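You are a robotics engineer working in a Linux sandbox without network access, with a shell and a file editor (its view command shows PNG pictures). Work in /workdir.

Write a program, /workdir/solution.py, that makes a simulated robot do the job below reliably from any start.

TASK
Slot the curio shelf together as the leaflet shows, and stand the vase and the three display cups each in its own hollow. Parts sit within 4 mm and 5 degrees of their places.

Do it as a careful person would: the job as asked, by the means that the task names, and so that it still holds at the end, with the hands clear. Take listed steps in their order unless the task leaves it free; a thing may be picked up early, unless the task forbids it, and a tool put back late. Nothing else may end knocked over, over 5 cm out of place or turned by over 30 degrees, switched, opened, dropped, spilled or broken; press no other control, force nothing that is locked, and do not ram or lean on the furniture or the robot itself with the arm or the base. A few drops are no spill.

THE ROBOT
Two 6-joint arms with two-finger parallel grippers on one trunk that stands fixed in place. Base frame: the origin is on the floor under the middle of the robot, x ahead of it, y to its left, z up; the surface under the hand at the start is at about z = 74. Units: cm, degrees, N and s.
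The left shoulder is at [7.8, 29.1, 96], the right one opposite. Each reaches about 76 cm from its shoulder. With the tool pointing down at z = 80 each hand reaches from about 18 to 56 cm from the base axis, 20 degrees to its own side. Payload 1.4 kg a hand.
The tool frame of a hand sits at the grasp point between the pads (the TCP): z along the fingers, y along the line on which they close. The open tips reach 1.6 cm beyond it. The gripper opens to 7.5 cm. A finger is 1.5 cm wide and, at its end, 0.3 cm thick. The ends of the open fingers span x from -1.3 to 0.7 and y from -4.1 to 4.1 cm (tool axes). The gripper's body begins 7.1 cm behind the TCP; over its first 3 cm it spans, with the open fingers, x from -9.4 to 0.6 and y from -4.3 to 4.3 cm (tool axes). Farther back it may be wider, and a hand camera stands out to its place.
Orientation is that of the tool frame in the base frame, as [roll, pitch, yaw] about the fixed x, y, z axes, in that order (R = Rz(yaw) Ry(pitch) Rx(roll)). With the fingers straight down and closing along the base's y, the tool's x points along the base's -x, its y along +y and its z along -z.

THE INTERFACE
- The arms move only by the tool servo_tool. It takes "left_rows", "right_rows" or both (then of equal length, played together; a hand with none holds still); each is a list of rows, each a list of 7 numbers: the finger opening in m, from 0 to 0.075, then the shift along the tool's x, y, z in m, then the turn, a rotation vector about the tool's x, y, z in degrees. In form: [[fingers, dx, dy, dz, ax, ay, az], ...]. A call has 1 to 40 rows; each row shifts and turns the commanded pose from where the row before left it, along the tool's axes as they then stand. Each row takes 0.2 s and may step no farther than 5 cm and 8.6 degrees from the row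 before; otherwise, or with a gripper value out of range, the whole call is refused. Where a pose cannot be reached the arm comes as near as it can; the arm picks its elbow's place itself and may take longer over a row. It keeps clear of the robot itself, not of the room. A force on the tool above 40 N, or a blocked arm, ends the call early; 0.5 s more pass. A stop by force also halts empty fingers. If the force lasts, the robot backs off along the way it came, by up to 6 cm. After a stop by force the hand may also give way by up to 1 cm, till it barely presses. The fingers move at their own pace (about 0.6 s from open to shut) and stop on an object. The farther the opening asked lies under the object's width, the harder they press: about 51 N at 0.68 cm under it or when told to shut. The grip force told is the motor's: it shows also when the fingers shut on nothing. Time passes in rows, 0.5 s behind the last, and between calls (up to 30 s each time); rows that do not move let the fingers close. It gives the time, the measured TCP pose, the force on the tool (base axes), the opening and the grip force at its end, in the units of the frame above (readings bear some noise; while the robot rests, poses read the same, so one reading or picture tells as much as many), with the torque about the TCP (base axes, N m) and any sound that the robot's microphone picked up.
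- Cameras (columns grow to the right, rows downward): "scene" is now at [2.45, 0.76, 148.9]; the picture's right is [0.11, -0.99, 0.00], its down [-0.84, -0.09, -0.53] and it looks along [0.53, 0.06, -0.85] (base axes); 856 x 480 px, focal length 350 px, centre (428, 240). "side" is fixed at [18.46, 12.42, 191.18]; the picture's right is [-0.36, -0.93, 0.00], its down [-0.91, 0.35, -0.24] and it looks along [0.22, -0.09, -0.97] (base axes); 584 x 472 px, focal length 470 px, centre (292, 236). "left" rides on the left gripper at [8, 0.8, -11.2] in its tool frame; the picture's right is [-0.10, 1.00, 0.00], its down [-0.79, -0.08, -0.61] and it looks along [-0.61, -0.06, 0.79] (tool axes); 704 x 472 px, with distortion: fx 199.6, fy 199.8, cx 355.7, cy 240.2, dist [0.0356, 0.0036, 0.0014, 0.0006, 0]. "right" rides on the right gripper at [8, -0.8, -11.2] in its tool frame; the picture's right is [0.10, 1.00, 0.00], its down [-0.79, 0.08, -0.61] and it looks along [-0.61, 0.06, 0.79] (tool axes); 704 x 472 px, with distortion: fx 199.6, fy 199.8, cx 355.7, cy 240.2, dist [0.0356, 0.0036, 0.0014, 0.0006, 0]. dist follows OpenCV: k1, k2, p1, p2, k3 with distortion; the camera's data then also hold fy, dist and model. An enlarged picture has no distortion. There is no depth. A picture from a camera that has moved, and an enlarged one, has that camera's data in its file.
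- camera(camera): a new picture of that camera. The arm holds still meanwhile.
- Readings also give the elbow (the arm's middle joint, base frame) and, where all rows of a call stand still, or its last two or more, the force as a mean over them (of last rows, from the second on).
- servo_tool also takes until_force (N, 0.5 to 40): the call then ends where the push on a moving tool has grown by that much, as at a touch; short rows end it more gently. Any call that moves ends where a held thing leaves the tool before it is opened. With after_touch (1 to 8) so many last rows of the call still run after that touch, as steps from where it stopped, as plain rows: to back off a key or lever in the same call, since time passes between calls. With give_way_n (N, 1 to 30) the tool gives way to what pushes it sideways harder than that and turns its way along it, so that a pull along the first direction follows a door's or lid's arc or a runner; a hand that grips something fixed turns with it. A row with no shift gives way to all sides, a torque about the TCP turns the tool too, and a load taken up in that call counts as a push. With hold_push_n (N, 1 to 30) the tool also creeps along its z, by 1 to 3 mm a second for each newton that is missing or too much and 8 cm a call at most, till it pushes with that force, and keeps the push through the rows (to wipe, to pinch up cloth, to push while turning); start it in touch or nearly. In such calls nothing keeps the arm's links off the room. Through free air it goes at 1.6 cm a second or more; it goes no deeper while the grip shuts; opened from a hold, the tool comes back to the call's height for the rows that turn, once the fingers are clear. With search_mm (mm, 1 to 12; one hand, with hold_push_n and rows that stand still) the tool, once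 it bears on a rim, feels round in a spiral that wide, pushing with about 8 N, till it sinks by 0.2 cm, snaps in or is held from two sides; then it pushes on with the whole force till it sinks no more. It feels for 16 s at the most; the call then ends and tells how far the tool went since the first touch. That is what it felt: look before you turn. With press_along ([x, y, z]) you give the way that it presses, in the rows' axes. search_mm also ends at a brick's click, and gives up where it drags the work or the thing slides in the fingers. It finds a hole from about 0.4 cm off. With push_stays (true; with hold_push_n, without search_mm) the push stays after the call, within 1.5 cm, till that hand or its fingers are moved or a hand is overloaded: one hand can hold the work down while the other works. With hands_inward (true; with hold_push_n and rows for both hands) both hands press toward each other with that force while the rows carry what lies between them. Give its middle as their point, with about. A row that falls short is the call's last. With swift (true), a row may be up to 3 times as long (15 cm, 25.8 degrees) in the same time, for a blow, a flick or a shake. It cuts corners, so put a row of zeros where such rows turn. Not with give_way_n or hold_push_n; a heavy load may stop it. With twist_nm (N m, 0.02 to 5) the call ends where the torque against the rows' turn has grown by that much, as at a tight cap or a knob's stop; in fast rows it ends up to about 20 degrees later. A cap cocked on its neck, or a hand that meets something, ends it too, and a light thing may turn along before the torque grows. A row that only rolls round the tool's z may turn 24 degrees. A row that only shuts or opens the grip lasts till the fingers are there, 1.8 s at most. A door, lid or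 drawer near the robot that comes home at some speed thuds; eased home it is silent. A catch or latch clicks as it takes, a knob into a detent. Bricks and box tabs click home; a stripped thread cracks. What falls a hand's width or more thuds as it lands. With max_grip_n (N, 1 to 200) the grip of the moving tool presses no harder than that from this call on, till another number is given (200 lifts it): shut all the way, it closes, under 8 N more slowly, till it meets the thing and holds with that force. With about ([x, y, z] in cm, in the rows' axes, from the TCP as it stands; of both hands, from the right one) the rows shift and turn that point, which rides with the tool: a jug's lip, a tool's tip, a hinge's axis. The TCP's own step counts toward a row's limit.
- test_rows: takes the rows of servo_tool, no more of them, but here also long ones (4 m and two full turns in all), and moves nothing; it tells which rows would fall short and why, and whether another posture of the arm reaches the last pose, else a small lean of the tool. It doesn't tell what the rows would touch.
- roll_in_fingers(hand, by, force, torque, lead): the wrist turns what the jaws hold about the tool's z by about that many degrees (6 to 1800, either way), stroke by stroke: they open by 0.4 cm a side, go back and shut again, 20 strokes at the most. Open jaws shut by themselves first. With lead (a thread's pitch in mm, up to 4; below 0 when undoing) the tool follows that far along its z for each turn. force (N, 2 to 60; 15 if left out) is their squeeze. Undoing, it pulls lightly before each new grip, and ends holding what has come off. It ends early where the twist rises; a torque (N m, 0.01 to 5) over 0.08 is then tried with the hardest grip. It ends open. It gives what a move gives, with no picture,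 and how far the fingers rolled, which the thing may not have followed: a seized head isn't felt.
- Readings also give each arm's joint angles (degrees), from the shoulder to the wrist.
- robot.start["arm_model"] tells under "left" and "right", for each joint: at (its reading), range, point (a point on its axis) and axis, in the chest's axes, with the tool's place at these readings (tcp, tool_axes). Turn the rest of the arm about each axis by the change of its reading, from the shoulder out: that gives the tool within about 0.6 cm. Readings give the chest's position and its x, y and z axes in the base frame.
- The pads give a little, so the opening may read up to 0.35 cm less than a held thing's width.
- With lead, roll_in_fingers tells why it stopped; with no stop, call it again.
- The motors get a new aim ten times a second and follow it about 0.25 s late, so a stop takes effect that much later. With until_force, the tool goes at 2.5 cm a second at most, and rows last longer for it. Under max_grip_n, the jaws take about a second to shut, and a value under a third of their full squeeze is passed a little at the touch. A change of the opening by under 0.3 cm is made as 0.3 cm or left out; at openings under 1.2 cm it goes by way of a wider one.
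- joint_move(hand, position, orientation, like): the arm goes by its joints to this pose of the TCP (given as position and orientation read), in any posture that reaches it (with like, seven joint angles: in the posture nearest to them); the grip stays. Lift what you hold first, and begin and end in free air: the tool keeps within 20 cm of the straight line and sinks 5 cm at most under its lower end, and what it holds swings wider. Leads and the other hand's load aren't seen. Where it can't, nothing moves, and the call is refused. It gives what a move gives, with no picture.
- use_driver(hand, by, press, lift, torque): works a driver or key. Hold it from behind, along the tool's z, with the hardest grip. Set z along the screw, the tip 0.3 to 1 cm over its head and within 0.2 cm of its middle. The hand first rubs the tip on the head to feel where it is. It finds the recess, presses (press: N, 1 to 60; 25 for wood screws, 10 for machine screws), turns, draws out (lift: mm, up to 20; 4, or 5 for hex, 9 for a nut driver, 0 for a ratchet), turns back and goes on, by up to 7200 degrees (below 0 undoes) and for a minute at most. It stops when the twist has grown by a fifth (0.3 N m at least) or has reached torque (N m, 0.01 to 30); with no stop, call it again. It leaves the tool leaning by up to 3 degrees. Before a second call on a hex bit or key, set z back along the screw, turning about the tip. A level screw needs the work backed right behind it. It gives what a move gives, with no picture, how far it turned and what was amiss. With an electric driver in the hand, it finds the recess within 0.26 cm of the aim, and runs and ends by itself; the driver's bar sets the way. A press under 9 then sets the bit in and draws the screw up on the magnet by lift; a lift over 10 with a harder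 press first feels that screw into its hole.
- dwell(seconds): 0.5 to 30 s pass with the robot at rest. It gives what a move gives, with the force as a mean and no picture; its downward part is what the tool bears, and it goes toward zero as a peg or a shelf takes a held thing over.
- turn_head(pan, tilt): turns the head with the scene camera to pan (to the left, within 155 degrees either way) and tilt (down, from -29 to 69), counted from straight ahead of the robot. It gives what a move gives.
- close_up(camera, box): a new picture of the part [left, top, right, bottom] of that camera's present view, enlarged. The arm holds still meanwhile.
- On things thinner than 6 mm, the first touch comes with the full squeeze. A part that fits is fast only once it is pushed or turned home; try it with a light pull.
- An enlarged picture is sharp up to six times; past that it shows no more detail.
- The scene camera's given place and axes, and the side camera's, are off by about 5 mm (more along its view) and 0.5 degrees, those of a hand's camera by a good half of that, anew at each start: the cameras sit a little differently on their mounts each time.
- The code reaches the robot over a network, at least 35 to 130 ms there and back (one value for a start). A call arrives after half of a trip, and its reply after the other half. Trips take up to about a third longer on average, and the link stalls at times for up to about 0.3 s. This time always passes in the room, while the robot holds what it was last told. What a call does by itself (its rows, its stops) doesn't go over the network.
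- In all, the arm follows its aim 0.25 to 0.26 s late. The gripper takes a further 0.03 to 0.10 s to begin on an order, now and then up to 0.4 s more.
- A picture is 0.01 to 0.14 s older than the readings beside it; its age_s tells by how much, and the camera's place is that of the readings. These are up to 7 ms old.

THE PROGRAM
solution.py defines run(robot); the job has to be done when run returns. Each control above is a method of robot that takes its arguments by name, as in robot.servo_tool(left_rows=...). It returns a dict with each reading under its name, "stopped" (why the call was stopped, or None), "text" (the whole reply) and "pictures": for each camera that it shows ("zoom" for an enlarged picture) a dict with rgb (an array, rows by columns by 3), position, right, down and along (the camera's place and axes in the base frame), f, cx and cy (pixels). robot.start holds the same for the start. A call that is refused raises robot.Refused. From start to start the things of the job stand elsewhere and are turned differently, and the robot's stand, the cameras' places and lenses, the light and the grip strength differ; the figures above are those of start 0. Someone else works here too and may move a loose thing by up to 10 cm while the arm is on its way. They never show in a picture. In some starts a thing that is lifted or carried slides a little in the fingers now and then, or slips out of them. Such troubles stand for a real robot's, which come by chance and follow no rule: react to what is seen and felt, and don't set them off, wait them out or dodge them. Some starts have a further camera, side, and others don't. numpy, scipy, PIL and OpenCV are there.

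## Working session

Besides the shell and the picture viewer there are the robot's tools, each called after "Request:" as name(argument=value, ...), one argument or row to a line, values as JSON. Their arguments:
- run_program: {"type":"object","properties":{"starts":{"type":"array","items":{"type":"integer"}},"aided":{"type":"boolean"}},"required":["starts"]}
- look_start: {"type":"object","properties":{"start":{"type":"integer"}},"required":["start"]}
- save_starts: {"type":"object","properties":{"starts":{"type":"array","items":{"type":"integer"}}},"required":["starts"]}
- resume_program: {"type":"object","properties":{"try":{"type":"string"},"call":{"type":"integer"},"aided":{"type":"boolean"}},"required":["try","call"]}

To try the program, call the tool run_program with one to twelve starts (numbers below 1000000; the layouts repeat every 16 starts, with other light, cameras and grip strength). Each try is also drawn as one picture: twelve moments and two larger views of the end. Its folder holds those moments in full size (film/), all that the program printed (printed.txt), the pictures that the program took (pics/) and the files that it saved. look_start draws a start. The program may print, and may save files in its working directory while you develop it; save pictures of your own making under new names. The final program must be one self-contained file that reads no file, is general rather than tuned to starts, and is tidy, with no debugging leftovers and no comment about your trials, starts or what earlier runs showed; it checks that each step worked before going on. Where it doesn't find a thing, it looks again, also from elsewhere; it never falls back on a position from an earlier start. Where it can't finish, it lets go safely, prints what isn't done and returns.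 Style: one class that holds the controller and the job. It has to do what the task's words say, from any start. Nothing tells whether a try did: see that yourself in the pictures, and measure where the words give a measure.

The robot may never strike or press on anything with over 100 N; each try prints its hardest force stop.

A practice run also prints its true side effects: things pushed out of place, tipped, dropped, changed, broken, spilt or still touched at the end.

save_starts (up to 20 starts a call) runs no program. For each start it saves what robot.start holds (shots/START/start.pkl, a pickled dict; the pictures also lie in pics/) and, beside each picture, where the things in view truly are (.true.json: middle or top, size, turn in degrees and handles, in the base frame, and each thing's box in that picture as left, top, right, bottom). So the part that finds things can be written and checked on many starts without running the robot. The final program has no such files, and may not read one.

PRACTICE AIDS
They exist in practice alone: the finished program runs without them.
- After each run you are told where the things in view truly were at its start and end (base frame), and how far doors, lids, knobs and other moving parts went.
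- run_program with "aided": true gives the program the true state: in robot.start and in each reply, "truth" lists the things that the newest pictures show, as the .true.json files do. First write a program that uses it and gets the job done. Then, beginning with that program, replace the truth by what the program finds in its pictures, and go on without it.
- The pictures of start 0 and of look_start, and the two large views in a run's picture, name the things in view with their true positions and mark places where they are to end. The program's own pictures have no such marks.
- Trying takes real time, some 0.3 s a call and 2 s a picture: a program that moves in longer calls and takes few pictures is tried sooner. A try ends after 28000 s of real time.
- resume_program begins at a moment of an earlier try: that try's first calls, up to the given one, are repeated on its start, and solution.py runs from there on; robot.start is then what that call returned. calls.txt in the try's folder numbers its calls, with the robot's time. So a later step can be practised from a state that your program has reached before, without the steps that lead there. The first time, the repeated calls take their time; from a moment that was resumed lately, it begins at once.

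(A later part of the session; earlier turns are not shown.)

```bash
cd /workdir && ls && wc -l src/*.py
```

```text
__pycache__
base_dry.txt
base_seq.txt
base_t39.txt
build.py
carry.py
carry2.py
carry_stat.py
cfg.py
dbg.py
dev.py
dev_solution.py
devjob.py
dry.py
e1.py
e2.py
ed1.py
ed10.py
ed11.py
ed12.py
ed13.py
ed14.py
ed15.py
ed16.py
ed17.py
ed18.py
ed19.py
ed2.py
ed20.py
ed23.py
ed24.py
ed3.py
ed4.py
ed5.py
ed6.py
ed7.py
ed8.py
ed9.py
ev.py
ev2.py
ev3.py
exp1.py
exp2.py
exp2_old.py
exp_solution.py
ins.py
job.py
kin.py
lib0.py
lint.py
mk2.py
mont.py
off.py
pics
plan_view.py
pv.py
reach.py
res2.py
resume.py
rp.py
runs
seq.py
shots
sl.py
solution.py
solution_v1.py
solution_v2.py
solution_v3.py
solution_v4.py
src
src_v1
src_v10
src_v11
src_v12
src_v13
src_v2
src_v3
src_v4
src_v5
src_v6
src_v7
src_v8
src_v9
start0
sub.py
sweep.npy
t1.py
t10.py
t11.py
t12.py
t13.py
t14.py
t15.py
t16.py
t17.py
t18.py
t19.py
t2.py
t20.py
t21.py
t22.py
t23.py
t24.py
t25.py
t26.py
t27.py
t28.py
t29.py
t3.py
t30.py
t31.py
t32.py
t33.py
t34.py
t35.py
t36.py
t37.py
t38.py
t39.py
t4.py
t40.py
t41.py
t42.py
t43.py
t44.py
t45.py
t46.py
t47.py
t48.py
t49.py
t5.py
t50.py
t51.py
t52.py
t53.py
t54.py
t55.py
t55s.py
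t56.py
t57.py
t58.py
t59.py
t6.py
t60.py
t7.py
t8.py
t9.py
tc.py
tk.py
tl.py
tl2.py
tr.py
ts.py
v
vis.py
   203 src/a_geometry.py
   414 src/b_shapes.py
   145 src/c_vision.py
   585 src/e_world.py
   204 src/f_arms.py
   244 src/g_plan.py
   439 src/h_job.py
  2234 total
```

```bash
cd /workdir && cat src/h_job.py
```

```text
    # ------------------------------------------------------------------ looking

    def look_around(self):
        """Parks the arms, the one that came last first, and surveys the table from the head."""
        for side in list(self.at_work):
            self.park(side)
        if "scene" not in self.local:
            self.note(self.robot.turn_head(pan=0, tilt=57))
            picture = self.robot.camera(camera="scene")["pictures"]["scene"]
            self.lenses["scene"] = make_view("scene", picture)
            self.put("scene", picture_pose(picture))
        self.survey(self.panorama())

    def look_again(self):
        """Surveys the table in the midst of a step, which can go on only if nothing has gone."""
        known, built = set(self.local), dict(self.built)
        self.look_around()
        if known - set(self.local) or built != self.built:
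            raise RuntimeError("things aren't where they were")

    def look_from_hands(self, names):
        """Seeks those of these parts that the head doesn't see with the hands' cameras."""
        for side, joints in product(SIDES, VANTAGES):
            if set(names) - set(self.local) and not self.family(side):
                self.park(OTHER[side])
                self.travel(side, joints)
                view, doubt = self.picture(side, WORK_AREA, 1), self.hand_doubt(side)[0]
                self.best_fit([view], {side: doubt}, side,
                              [self.local[side]] + self.guesses(view, side, 2 * doubt))
                self.find_missing(view, self.table_tints(view))

    def pinched(self, name):
        """Whether a hand holds the part by its two flat faces, which lays them on the pads."""
        return self.parent[name] in SIDES and self.arms[self.parent[name]].grip.width == THICKNESS

    def prior(self, name):
        """How far a part may be from where the model has it, if nothing has happened to it."""
        if self.pinched(name):
            return levered(PINCHED, self.local[name][:3, 3]) + SLIPPERY * (name in BOARDS)
        if self.parent[name] in SIDES or name in self.strays:
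            return HELD
        return SEATED if self.parent[name] else STILL if name == "plinth" else LYING

    def look(self, side, name, around=None):
        """Fits the hand, a part and all else in sight to a new picture from that hand; with
        further points to show around the part, also to those of the head and a watching hand."""
        points = self.points(name) if around is None else np.vstack([self.points(name), around])
        points = (points + 3 * np.vstack([np.eye(3), -np.eye(3)])[:, None]).reshape(-1, 3)
        views = [self.picture(side, points, 2)]
        if around is not None:
            views.append(self.picture("scene", points, 5))
            if OTHER[side] in self.at_work and not self.family(OTHER[side]):
                views.append(self.picture(OTHER[side], points, 5))
        return self.observe(views, side, name)

    def observe(self, views, side, name):
        """Fits the model to these views, and learns from it where the hands truly are."""
        hands = {s: self.hand_doubt(s)[0] for s in SIDES
                 if s in [self.parent[name]] + [self.parent[view.camera] for view in views]}
        for step, part in self.built.items():
            self.local[part] = seat(step)
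        priors = {**hands, **{n: self.prior(n) for n in self.parts() if n != "leaflet"},
                  "scene": HEAD_PLAY}
        result = self.best_fit(views, priors, side,
                               [self.local[side]] + self.guesses(views[0], side, 2 * hands[side]))
        if self.pinched(name):
            result = self.refit(views, priors, name, result, SWUNG, 0.03)
        racked = self.parent[name] == "rack" and name not in self.strays
        result = self.pursue(views, priors, "rack" if racked else name, result)
        clear = self.agreement(result, [name]) > FOUND
        if clear and self.pinched(name) and self.parent[name] == side:
            self.centre_camera(side, name)
        for s in hands:
            self.learn_hand(s, result.covariance[s])
        if clear and name in BOARDS and self.reorient(views, name):
            raise RuntimeError(f"the {name} is the other way round")
        return result

    def pursue(self, views, priors, name, result):
        """Seeks a part ever farther off, as long as the pictures agree poorly with it."""
        held = self.parent[name] in SIDES
        wider = SLID if held else UNSEATED if self.parent[name] or name in self.strays else NUDGED
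        searches = [(wider, 0.85 if held else 0.65), (5 * wider, 0.55)]
        if held and name in VESSELS:
            searches.insert(0, (DANGLING, 0.7))
        if name in BOARDS:
            searches.append((wider + stretched(4 * self.local[name][:3, 0]), 0.66))
        if name in self.strays:
            sight = unit(carry(inv(self.pivot(name)), self.pose("scene")[:3, 3])[0])
            searches.append((wider + stretched(1.5 * sight), 0.66))
        priors = {**priors, name: priors[name] + wider / 9}
        for doubt, enough in searches:
            if self.agreement(result, [name]) < enough:
                result = self.refit(views, priors, name, result, doubt, 0.1)
        return result

    def face_normal(self, name):
        """The normal of a flat part's faces, in its parent's frame."""
        return self.local[name][:3, 0 if name in UPRIGHTS else 2]

    def centre_camera(self, side, name):
        """Places a hand's camera on its mount so that it sees a pinched part midway."""
        normal = self.face_normal(name)
        aside = shift(y=-normal @ self.local[name][:3, 3] / normal[1])
        for rider in (name, f"{side} camera"):
            self.local[rider] = aside @ self.local[rider]
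        self.local[side] = self.local[side] @ inv(aside)

    # ------------------------------------------------------------------ handling

    def grip_miss(self, side, name):
        """Looks how the hand stands off its grip on a part, in the axes of that grip."""
        result = self.look(side, name, NO_POINTS if self.parent[name] in SIDES else None)
        base, least = self.parent[name], FOUND if name in BOARDS else FOUND - 0.1
        if (self.belied(result, name) or self.belied(result, base)
                or self.agreement(result, self.family(base or name)) < least):
            raise RuntimeError(f"the {name} isn't where it was")
        return offset(SAME, inv(self.pose(name) @ self.arms[side].grip.pose) @ self.pose(side))

    def approach(self, side, name, grip, most=SHORTFALL):
        """Brings a hand into a grip on a part, where it lies or where the other hand holds it.
        Gives by how much the fingers stay short of that, which may be so much at the most."""
        arm = self.arms[side]
        arm.grip, arm.opening = grip, grip.opening
        standoff = 3 if name in BOARDS and self.parent[name] not in SIDES else 4.5
        above = self.headroom(side, name, grip)
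        for attempt in range(6):
            hand = self.pose(name) @ grip.pose
            self.move(side, shift(z=above) @ hand @ shift(z=-standoff), hand[:3, 2])
            miss = self.grip_miss(side, name)
            aligned = norm(miss[:2]) < 0.2 + 0.04 * attempt and norm(miss[3:]) < 1.2 * DEGREE
            if aligned and not above:
                break
            above = 0
        for _ in range(2):
            self.glide(side, -miss[2] * self.pose(side)[:3, 2])
            miss = self.grip_miss(side, name)
            if miss[2] > -0.3:
                break
        if -miss[2] > most:
            raise RuntimeError(f"the {side} hand doesn't get to the {name}")
        return -miss[2]

    def tug(self, side, name):
        """Shifts a part by the fingertips, which lift a vessel a little and drag all else."""
        way, start = self.tugging_way(side, name), self.pose(side)
        if name in VESSELS:
            self.set_fingers(side, 0, max_grip_n=GENTLE)
            for _ in range(3):
                if self.pose(side)[2, 3] < start[2, 3] + 0.4:
                    self.glide(side, 2 * Z)
            self.glide(side, way)
            for _ in range(2):
                self.glide(side, (start[2, 3] - 0.3 - self.pose(side)[2, 3]) * Z)
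        else:
            self.glide(side, -0.6 * Z)
            self.glide(side, way - 0.4 * Z)
        self.local[name] = shift(*(self.pose(side) - start)[:2, 3]) @ self.local[name]
        self.let_go(side)

    def take(self, side, name, grip):
        """Shuts a hand on a part, which then lies midway between the pads. A vessel that only
        the very fingertips get to is first brought nearer."""
        most = TIP_SHORTFALL if name in VESSELS and not self.parent[name] else SHORTFALL
        if self.approach(side, name, grip, most) > SHORTFALL:
            self.tug(side, name)
            self.approach(side, name, grip)
        self.set_fingers(side, 0, max_grip_n=GENTLE if name in VESSELS else 200)
        if not self.holds(side):
            raise RuntimeError(f"the {side} hand has no hold of the {name}")
        self.strays.pop(name, None)
        self.lead = FIRST_LEAD
        self.attach(name, side)
        if self.pinched(name):
            normal = self.face_normal(name)
            flush = twist([0, 0, 0, *np.cross(normal, Y * np.sign(normal[1]))])
            self.local[name] = flush @ self.local[name]
        self.local[name] = shift(y=-(self.local[name] @ grip.pose)[1, 3]) @ self.local[name]

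    def let_go(self, side):
        """Opens the hand and draws it back along its fingers."""
        self.set_fingers(side, self.arms[side].grip.opening)
        self.glide(side, -5 * self.pose(side)[:3, 2], speed=0.9)

    def check_hold(self, side, name):
        """Looks how a part sits in the fingers."""
        if not self.holds(side) or self.belied(self.look(side, name), name):
            raise RuntimeError(f"the {name} isn't in the {side} hand as it should be")

    def pick(self, side, name, grip):
        """Takes a part up from where it lies, till it hangs free."""
        self.park(OTHER[side])
        self.take(side, name, grip)
        ground = self.points(name)[:, 2].min()
        for _ in range(3):
            self.glide(side, 4 * Z)
            self.check_hold(side, name)
            if self.points(name)[:, 2].min() > ground + 1.2:
                break

    def draw_out(self, side, name, hold):
        """Tugs a part out of an awkward spot, and looks where that leaves it."""
        self.park(OTHER[side])
        self.approach(side, name, hold)
        self.tug(side, name)
        self.look_again()

    def hand_over(self, name, plan):
        """Passes a part to the other hand, in the grip that the plan has for it."""
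        giver, taker = plan.side, OTHER[plan.side]
        hand = plan.meeting @ inv(self.local[name])
        self.move(giver, hand, hand[:3, 2])
        self.check_hold(giver, name)
        self.take(taker, name, plan.next_grip)
        self.let_go(giver)
        self.park(giver)
        self.check_hold(taker, name)

    def target(self, step):
        """Where a step's part has to go, given how the parts under it stand."""
        kind, x, z, below = STEPS[step]
        shifts = [np.zeros(3)] * (not below)
        for k in below:
            contact = np.array([STEPS[k][1] if kind in BOARDS else x, 0, z + 0.7])
            shifts.append(carry(self.local[self.built[k]] @ inv(seat(k)), contact)[0] - contact)
        return self.pose("plinth") @ shift(*np.mean(shifts, 0)) @ seat(step)

    def miss(self, side, name, target, under):
        """Looks where a part's feet are against their places, and how the part leans. One that
        only goes on the table needn't be seen as long as it is felt."""
        shown = [self.points(n) for n in under if n != "plinth"]
        result = self.look(side, name, np.vstack([carry(target(), SHAPES[name].cloud), *shown]))
        gone = self.belied(result, name) and (under or not self.holds(side))
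        if gone or under and self.belied(result, *self.family(under[0])):
            raise RuntimeError(f"the {name} or its place isn't where it should be")
        gaps = carry(self.pose(name), feet(name)) - carry(target(), feet(name))
        return SimpleNamespace(gaps=gaps, leaning=lean(inv(target()) @ self.pose(name)),
                               aside=norm(gaps[:, :2], axis=1).max(), above=gaps[:, 2].max())

    def press(self, side, name, gaps, force, entered):
        """Leads a part down, working it to and fro and bearing on it, most on its higher foot.
        One that hasn't entered is also led toward its place. For an upright the shoulder and
        elbow keep out of the sway, as their friction would hop it out of its slot."""
        points, time = carry(self.pose(name), feet(name)), np.linspace(0, 1, 31)
        middle, half = points.mean(0), (points[0] - points[1]) / 2
        length = max(norm(half), 3)
        home = -np.r_[gaps.mean(0), np.cross(half, gaps[0] - gaps[1]) / 2 / length ** 2]
        home *= [0, 0, 1, 0, 0, 0] if entered else [1, 1, 1, 0, 0, 1]
        sway = np.zeros((len(time), 6))
        sway[:, [0, 1, 5]] = np.c_[np.cos(6 * np.pi * time), np.sin(6 * np.pi * time),
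                                   np.sin(4 * np.pi * time) / 2 / length]
        sway *= 0.3 * np.sqrt(np.abs(np.sin(np.pi * time)))[:, None]
        turns = self.joint_turns(side, middle, np.outer(np.minimum(2 * time, 1), home))
        turns += self.joint_turns(side, middle, sway, CALM_ELBOW if name in BOARDS else STILL_ELBOW)
        share = np.clip(3 * (gaps[0, 2] - gaps[1, 2]), -1, 1) * min(1, 30 / force / length)
        self.bear_down(side, turns, middle + share * half, force)

    def watch(self, side, name):
        """Points the free hand's camera at the part that the other hand holds."""
        hand = self.watching_pose(side, name)
        if hand is not None:
            self.move(side, hand, hand[:3, 2])
            self.look(side, name)

    def line_up(self, side, name, target, under, entry):
        """Brings a held part to rest just over where it enters; gives its height, if it does."""
        for attempt in range(6):
            hover = shift(*self.lead, entry + (0.6 if attempt else 2.5)) @ target()
            self.move(side, hover @ self.present_grip(name).pose, -Z)
            miss = self.miss(side, name, target, under)
            aside = norm(miss.gaps[:, :2] - self.lead, axis=1).max()
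            straight = name in VESSELS or miss.leaning < 1 + 0.2 * attempt
            if attempt and straight and aside < 0.1 + 0.03 * attempt:
                break
            if under and not attempt:
                self.watch(OTHER[side], name)
        return miss.gaps[:, 2].mean() if aside < (0.4 if under else 1.5) else None

    def lower(self, side, name, target, under):
        """Lowers a held part onto its target; tells whether it went down."""
        entry = 0 if not under else HOLLOW_DEPTH if name in VESSELS else TENON
        height = self.line_up(side, name, target, under, entry)
        if height is None:
            self.glide(side, 3 * Z)
            return False
        self.sink(side, carry(self.pose(name), feet(name)).mean(0), height - entry + 0.55)
        miss = landing = self.miss(side, name, target, under)
        if not under:
            return miss.above < 0.8
        for force in () if name in VESSELS else (3, 6, 10):
            entered = miss.above < entry - 0.25
            if miss.above < 0.3 or miss.aside > (0.9 if entered else 0.6 - 0.06 * force):
                break
            self.press(side, name, miss.gaps, force, entered)
            miss = self.miss(side, name, target, under)
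        if miss.above < 0.6 and miss.aside < (0.27 if name in VESSELS else 0.9):
            return True
        self.lead = np.clip(self.lead - 0.7 * landing.gaps.mean(0)[:2] + self.rng.normal(0, 0.1, 2),
                            -0.6, 0.6)
        self.lift_off(side, name, target)
        return False

    def lift_off(self, side, name, target):
        """Sets a part straight about its higher foot, so that nothing wedges, and lifts it."""
        pivot = max(carry(self.pose(name), feet(name)), key=lambda point: point[2])
        straight = offset(self.pose(name), target()) * [0, 0, 0, 1, 1, 0]
        lifted = straight + [0, 0, 3, 0, 0, 0]
        turns = self.joint_turns(side, pivot, np.array([np.zeros(6), straight, lifted]))
        self.play(side, paced(SIDES[side], self.arms[side].aim + turns, 0.4), trust=1)

    def place(self, name, base, target, below=()):
        """Tries to put a held part at the pose that `target` gives; tells whether it sits there."""
        side, under = self.parent[name], [base, *below] if base else []
        ends = target() @ symmetries(name)
        costs = self.placing_costs(side, name, ends, [self.present_grip(name)], base)
        self.local[name] = self.local[name] @ inv(symmetries(name)[costs.argmin()])
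        if not self.lower(side, name, target, under):
            self.park(OTHER[side])
            self.misses += 1
            if self.misses > 2:
                self.arms[side].snags.append(self.pose(side))
            return False
        self.misses = 0
        self.put(name, inv(self.pose(base)) @ target(), base)
        self.let_go(side)
        miss = self.miss(side, name, target, under)
        sits = miss.aside <= 0.35 and np.abs(miss.gaps[:, 2]).max() <= 0.3 and miss.leaning <= 4.5
        if base and not sits:
            self.strays[name] = self.pose(name)
            raise RuntimeError(f"the {name} doesn't sit right")
        return True

    def move_aside(self, name, shunned=()):
        """Brings a part from an awkward spot to one near the robot. If no grip gets at it, the
        part that blocks it is moved instead, or it is drawn out, or an arm stretches for it."""
        if self.parent[name] not in SIDES:
            if way := self.easiest(name, GRIPS[name]):
                self.pick(way[0], name, way[1])
            elif other := self.blocker(name):
                return self.move_aside(other, [name])
            elif way := self.easiest(name, TUGS[name]):
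                return self.draw_out(way[0], name, way[1])
            elif way := self.easiest(name, GRIPS[name], stretch=TIP_SHORTFALL):
                self.pick(way[0], name, way[1])
            else:
                raise RuntimeError(f"the {name} is out of reach")
        for _ in range(3):
            base, spot = self.free_spot(name, shunned)
            if self.place(name, base, lambda: self.pose(base) @ spot):
                return self.look_again()
        raise RuntimeError(f"the {name} can't be put down")

    def waiting(self, names):
        """Those of these parts that are found and not yet built in."""
        return [name for name in names if name in self.local and name not in self.built.values()]

    def do_step(self, step):
        """Brings the part of one of the leaflet's steps to its place. Another part that is in a
        hand, or that this one would block, is first put aside."""
        self.look_from_hands(["plinth", *parts_for(step)])
        if step in self.built:
            return
        names = self.waiting(parts_for(step))
        if not names or "plinth" not in self.local:
            raise RuntimeError(f"the {'plinth' if names else STEPS[step][0]} is nowhere to be seen")
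        held = [n for n in self.waiting(GRIPS) if self.parent[n] in SIDES]
        coming = placed(self.target(step), SHAPES[names[0]].solids)
        for name in held or self.waiting(GRIPS):
            if name not in names and (held or self.gets_blocked(name, coming)):
                self.move_aside(name)
        target, below = partial(self.target, step), [self.built[k] for k in STEPS[step][3]]
        name = min(names, key=lambda n: (n not in held, n not in self.strays,
                                         self.plan(n, target()).cost))
        for move in range(10):
            plan = self.plan(name, target())
            if np.isinf(plan.cost) or (move == 0 and plan.cost > DETOUR_COST):
                self.move_aside(name)
            elif self.parent[name] not in SIDES:
                self.pick(plan.side, name, plan.grip)
            elif plan.next_grip:
                self.hand_over(name, plan)
            elif self.place(name, "plinth", target, below):
                self.built[step] = name
                for arm in self.arms.values():
                    arm.snags.clear()
                return
        raise RuntimeError(f"the {name} doesn't get into its place")

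    def back_off(self):
        """Draws both hands away from the work, with what they still hold."""
        for side in sorted(SIDES, key=self.family):
            arm = self.arms[side]
            if side in self.at_work:
                arm.snags.append(self.pose(side))
            if self.family(side) and self.holds(side):
                self.glide(side, 3 * Z)
                continue
            for name in self.family(side):
                self.lose(name)
            if arm.grip and side in self.at_work:
                self.let_go(side)

    def work(self):
        """Does the steps in their order, till a last look shows them all done."""
        tries, troubled = np.zeros(len(STEPS)), False
        for _ in range(5 * len(STEPS)):
            try:
                if troubled:
                    self.back_off()
                self.look_around()
                steps = [step for step in self.ready_steps() if tries[step] < MOST_TRIES]
                if not steps:
                    return
                tries[steps[0]] += 1
                self.do_step(steps[0])
                tries, troubled = np.minimum(tries, MOST_TRIES - 1), False
            except (RuntimeError, self.robot.Refused) as trouble:
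                print(f"Setback: {trouble}.")
                troubled = True

    def clear_hand(self, side):
        """Sets down what a hand still holds, away from all else, and parks the arm."""
        for name in self.family(side):
            with suppress(RuntimeError, self.robot.Refused):
                self.move_aside(name, self.loose())
        with suppress(RuntimeError, self.robot.Refused):
            self.park(side)

    def run(self):
        self.work()
        for side in sorted(SIDES, key=self.family):
            self.clear_hand(side)
        if self.open_steps():
            print("Not in place:", ", ".join(STEPS[step][0] for step in self.open_steps()))


def run(robot):
    CurioShelfJob(robot).run()
```

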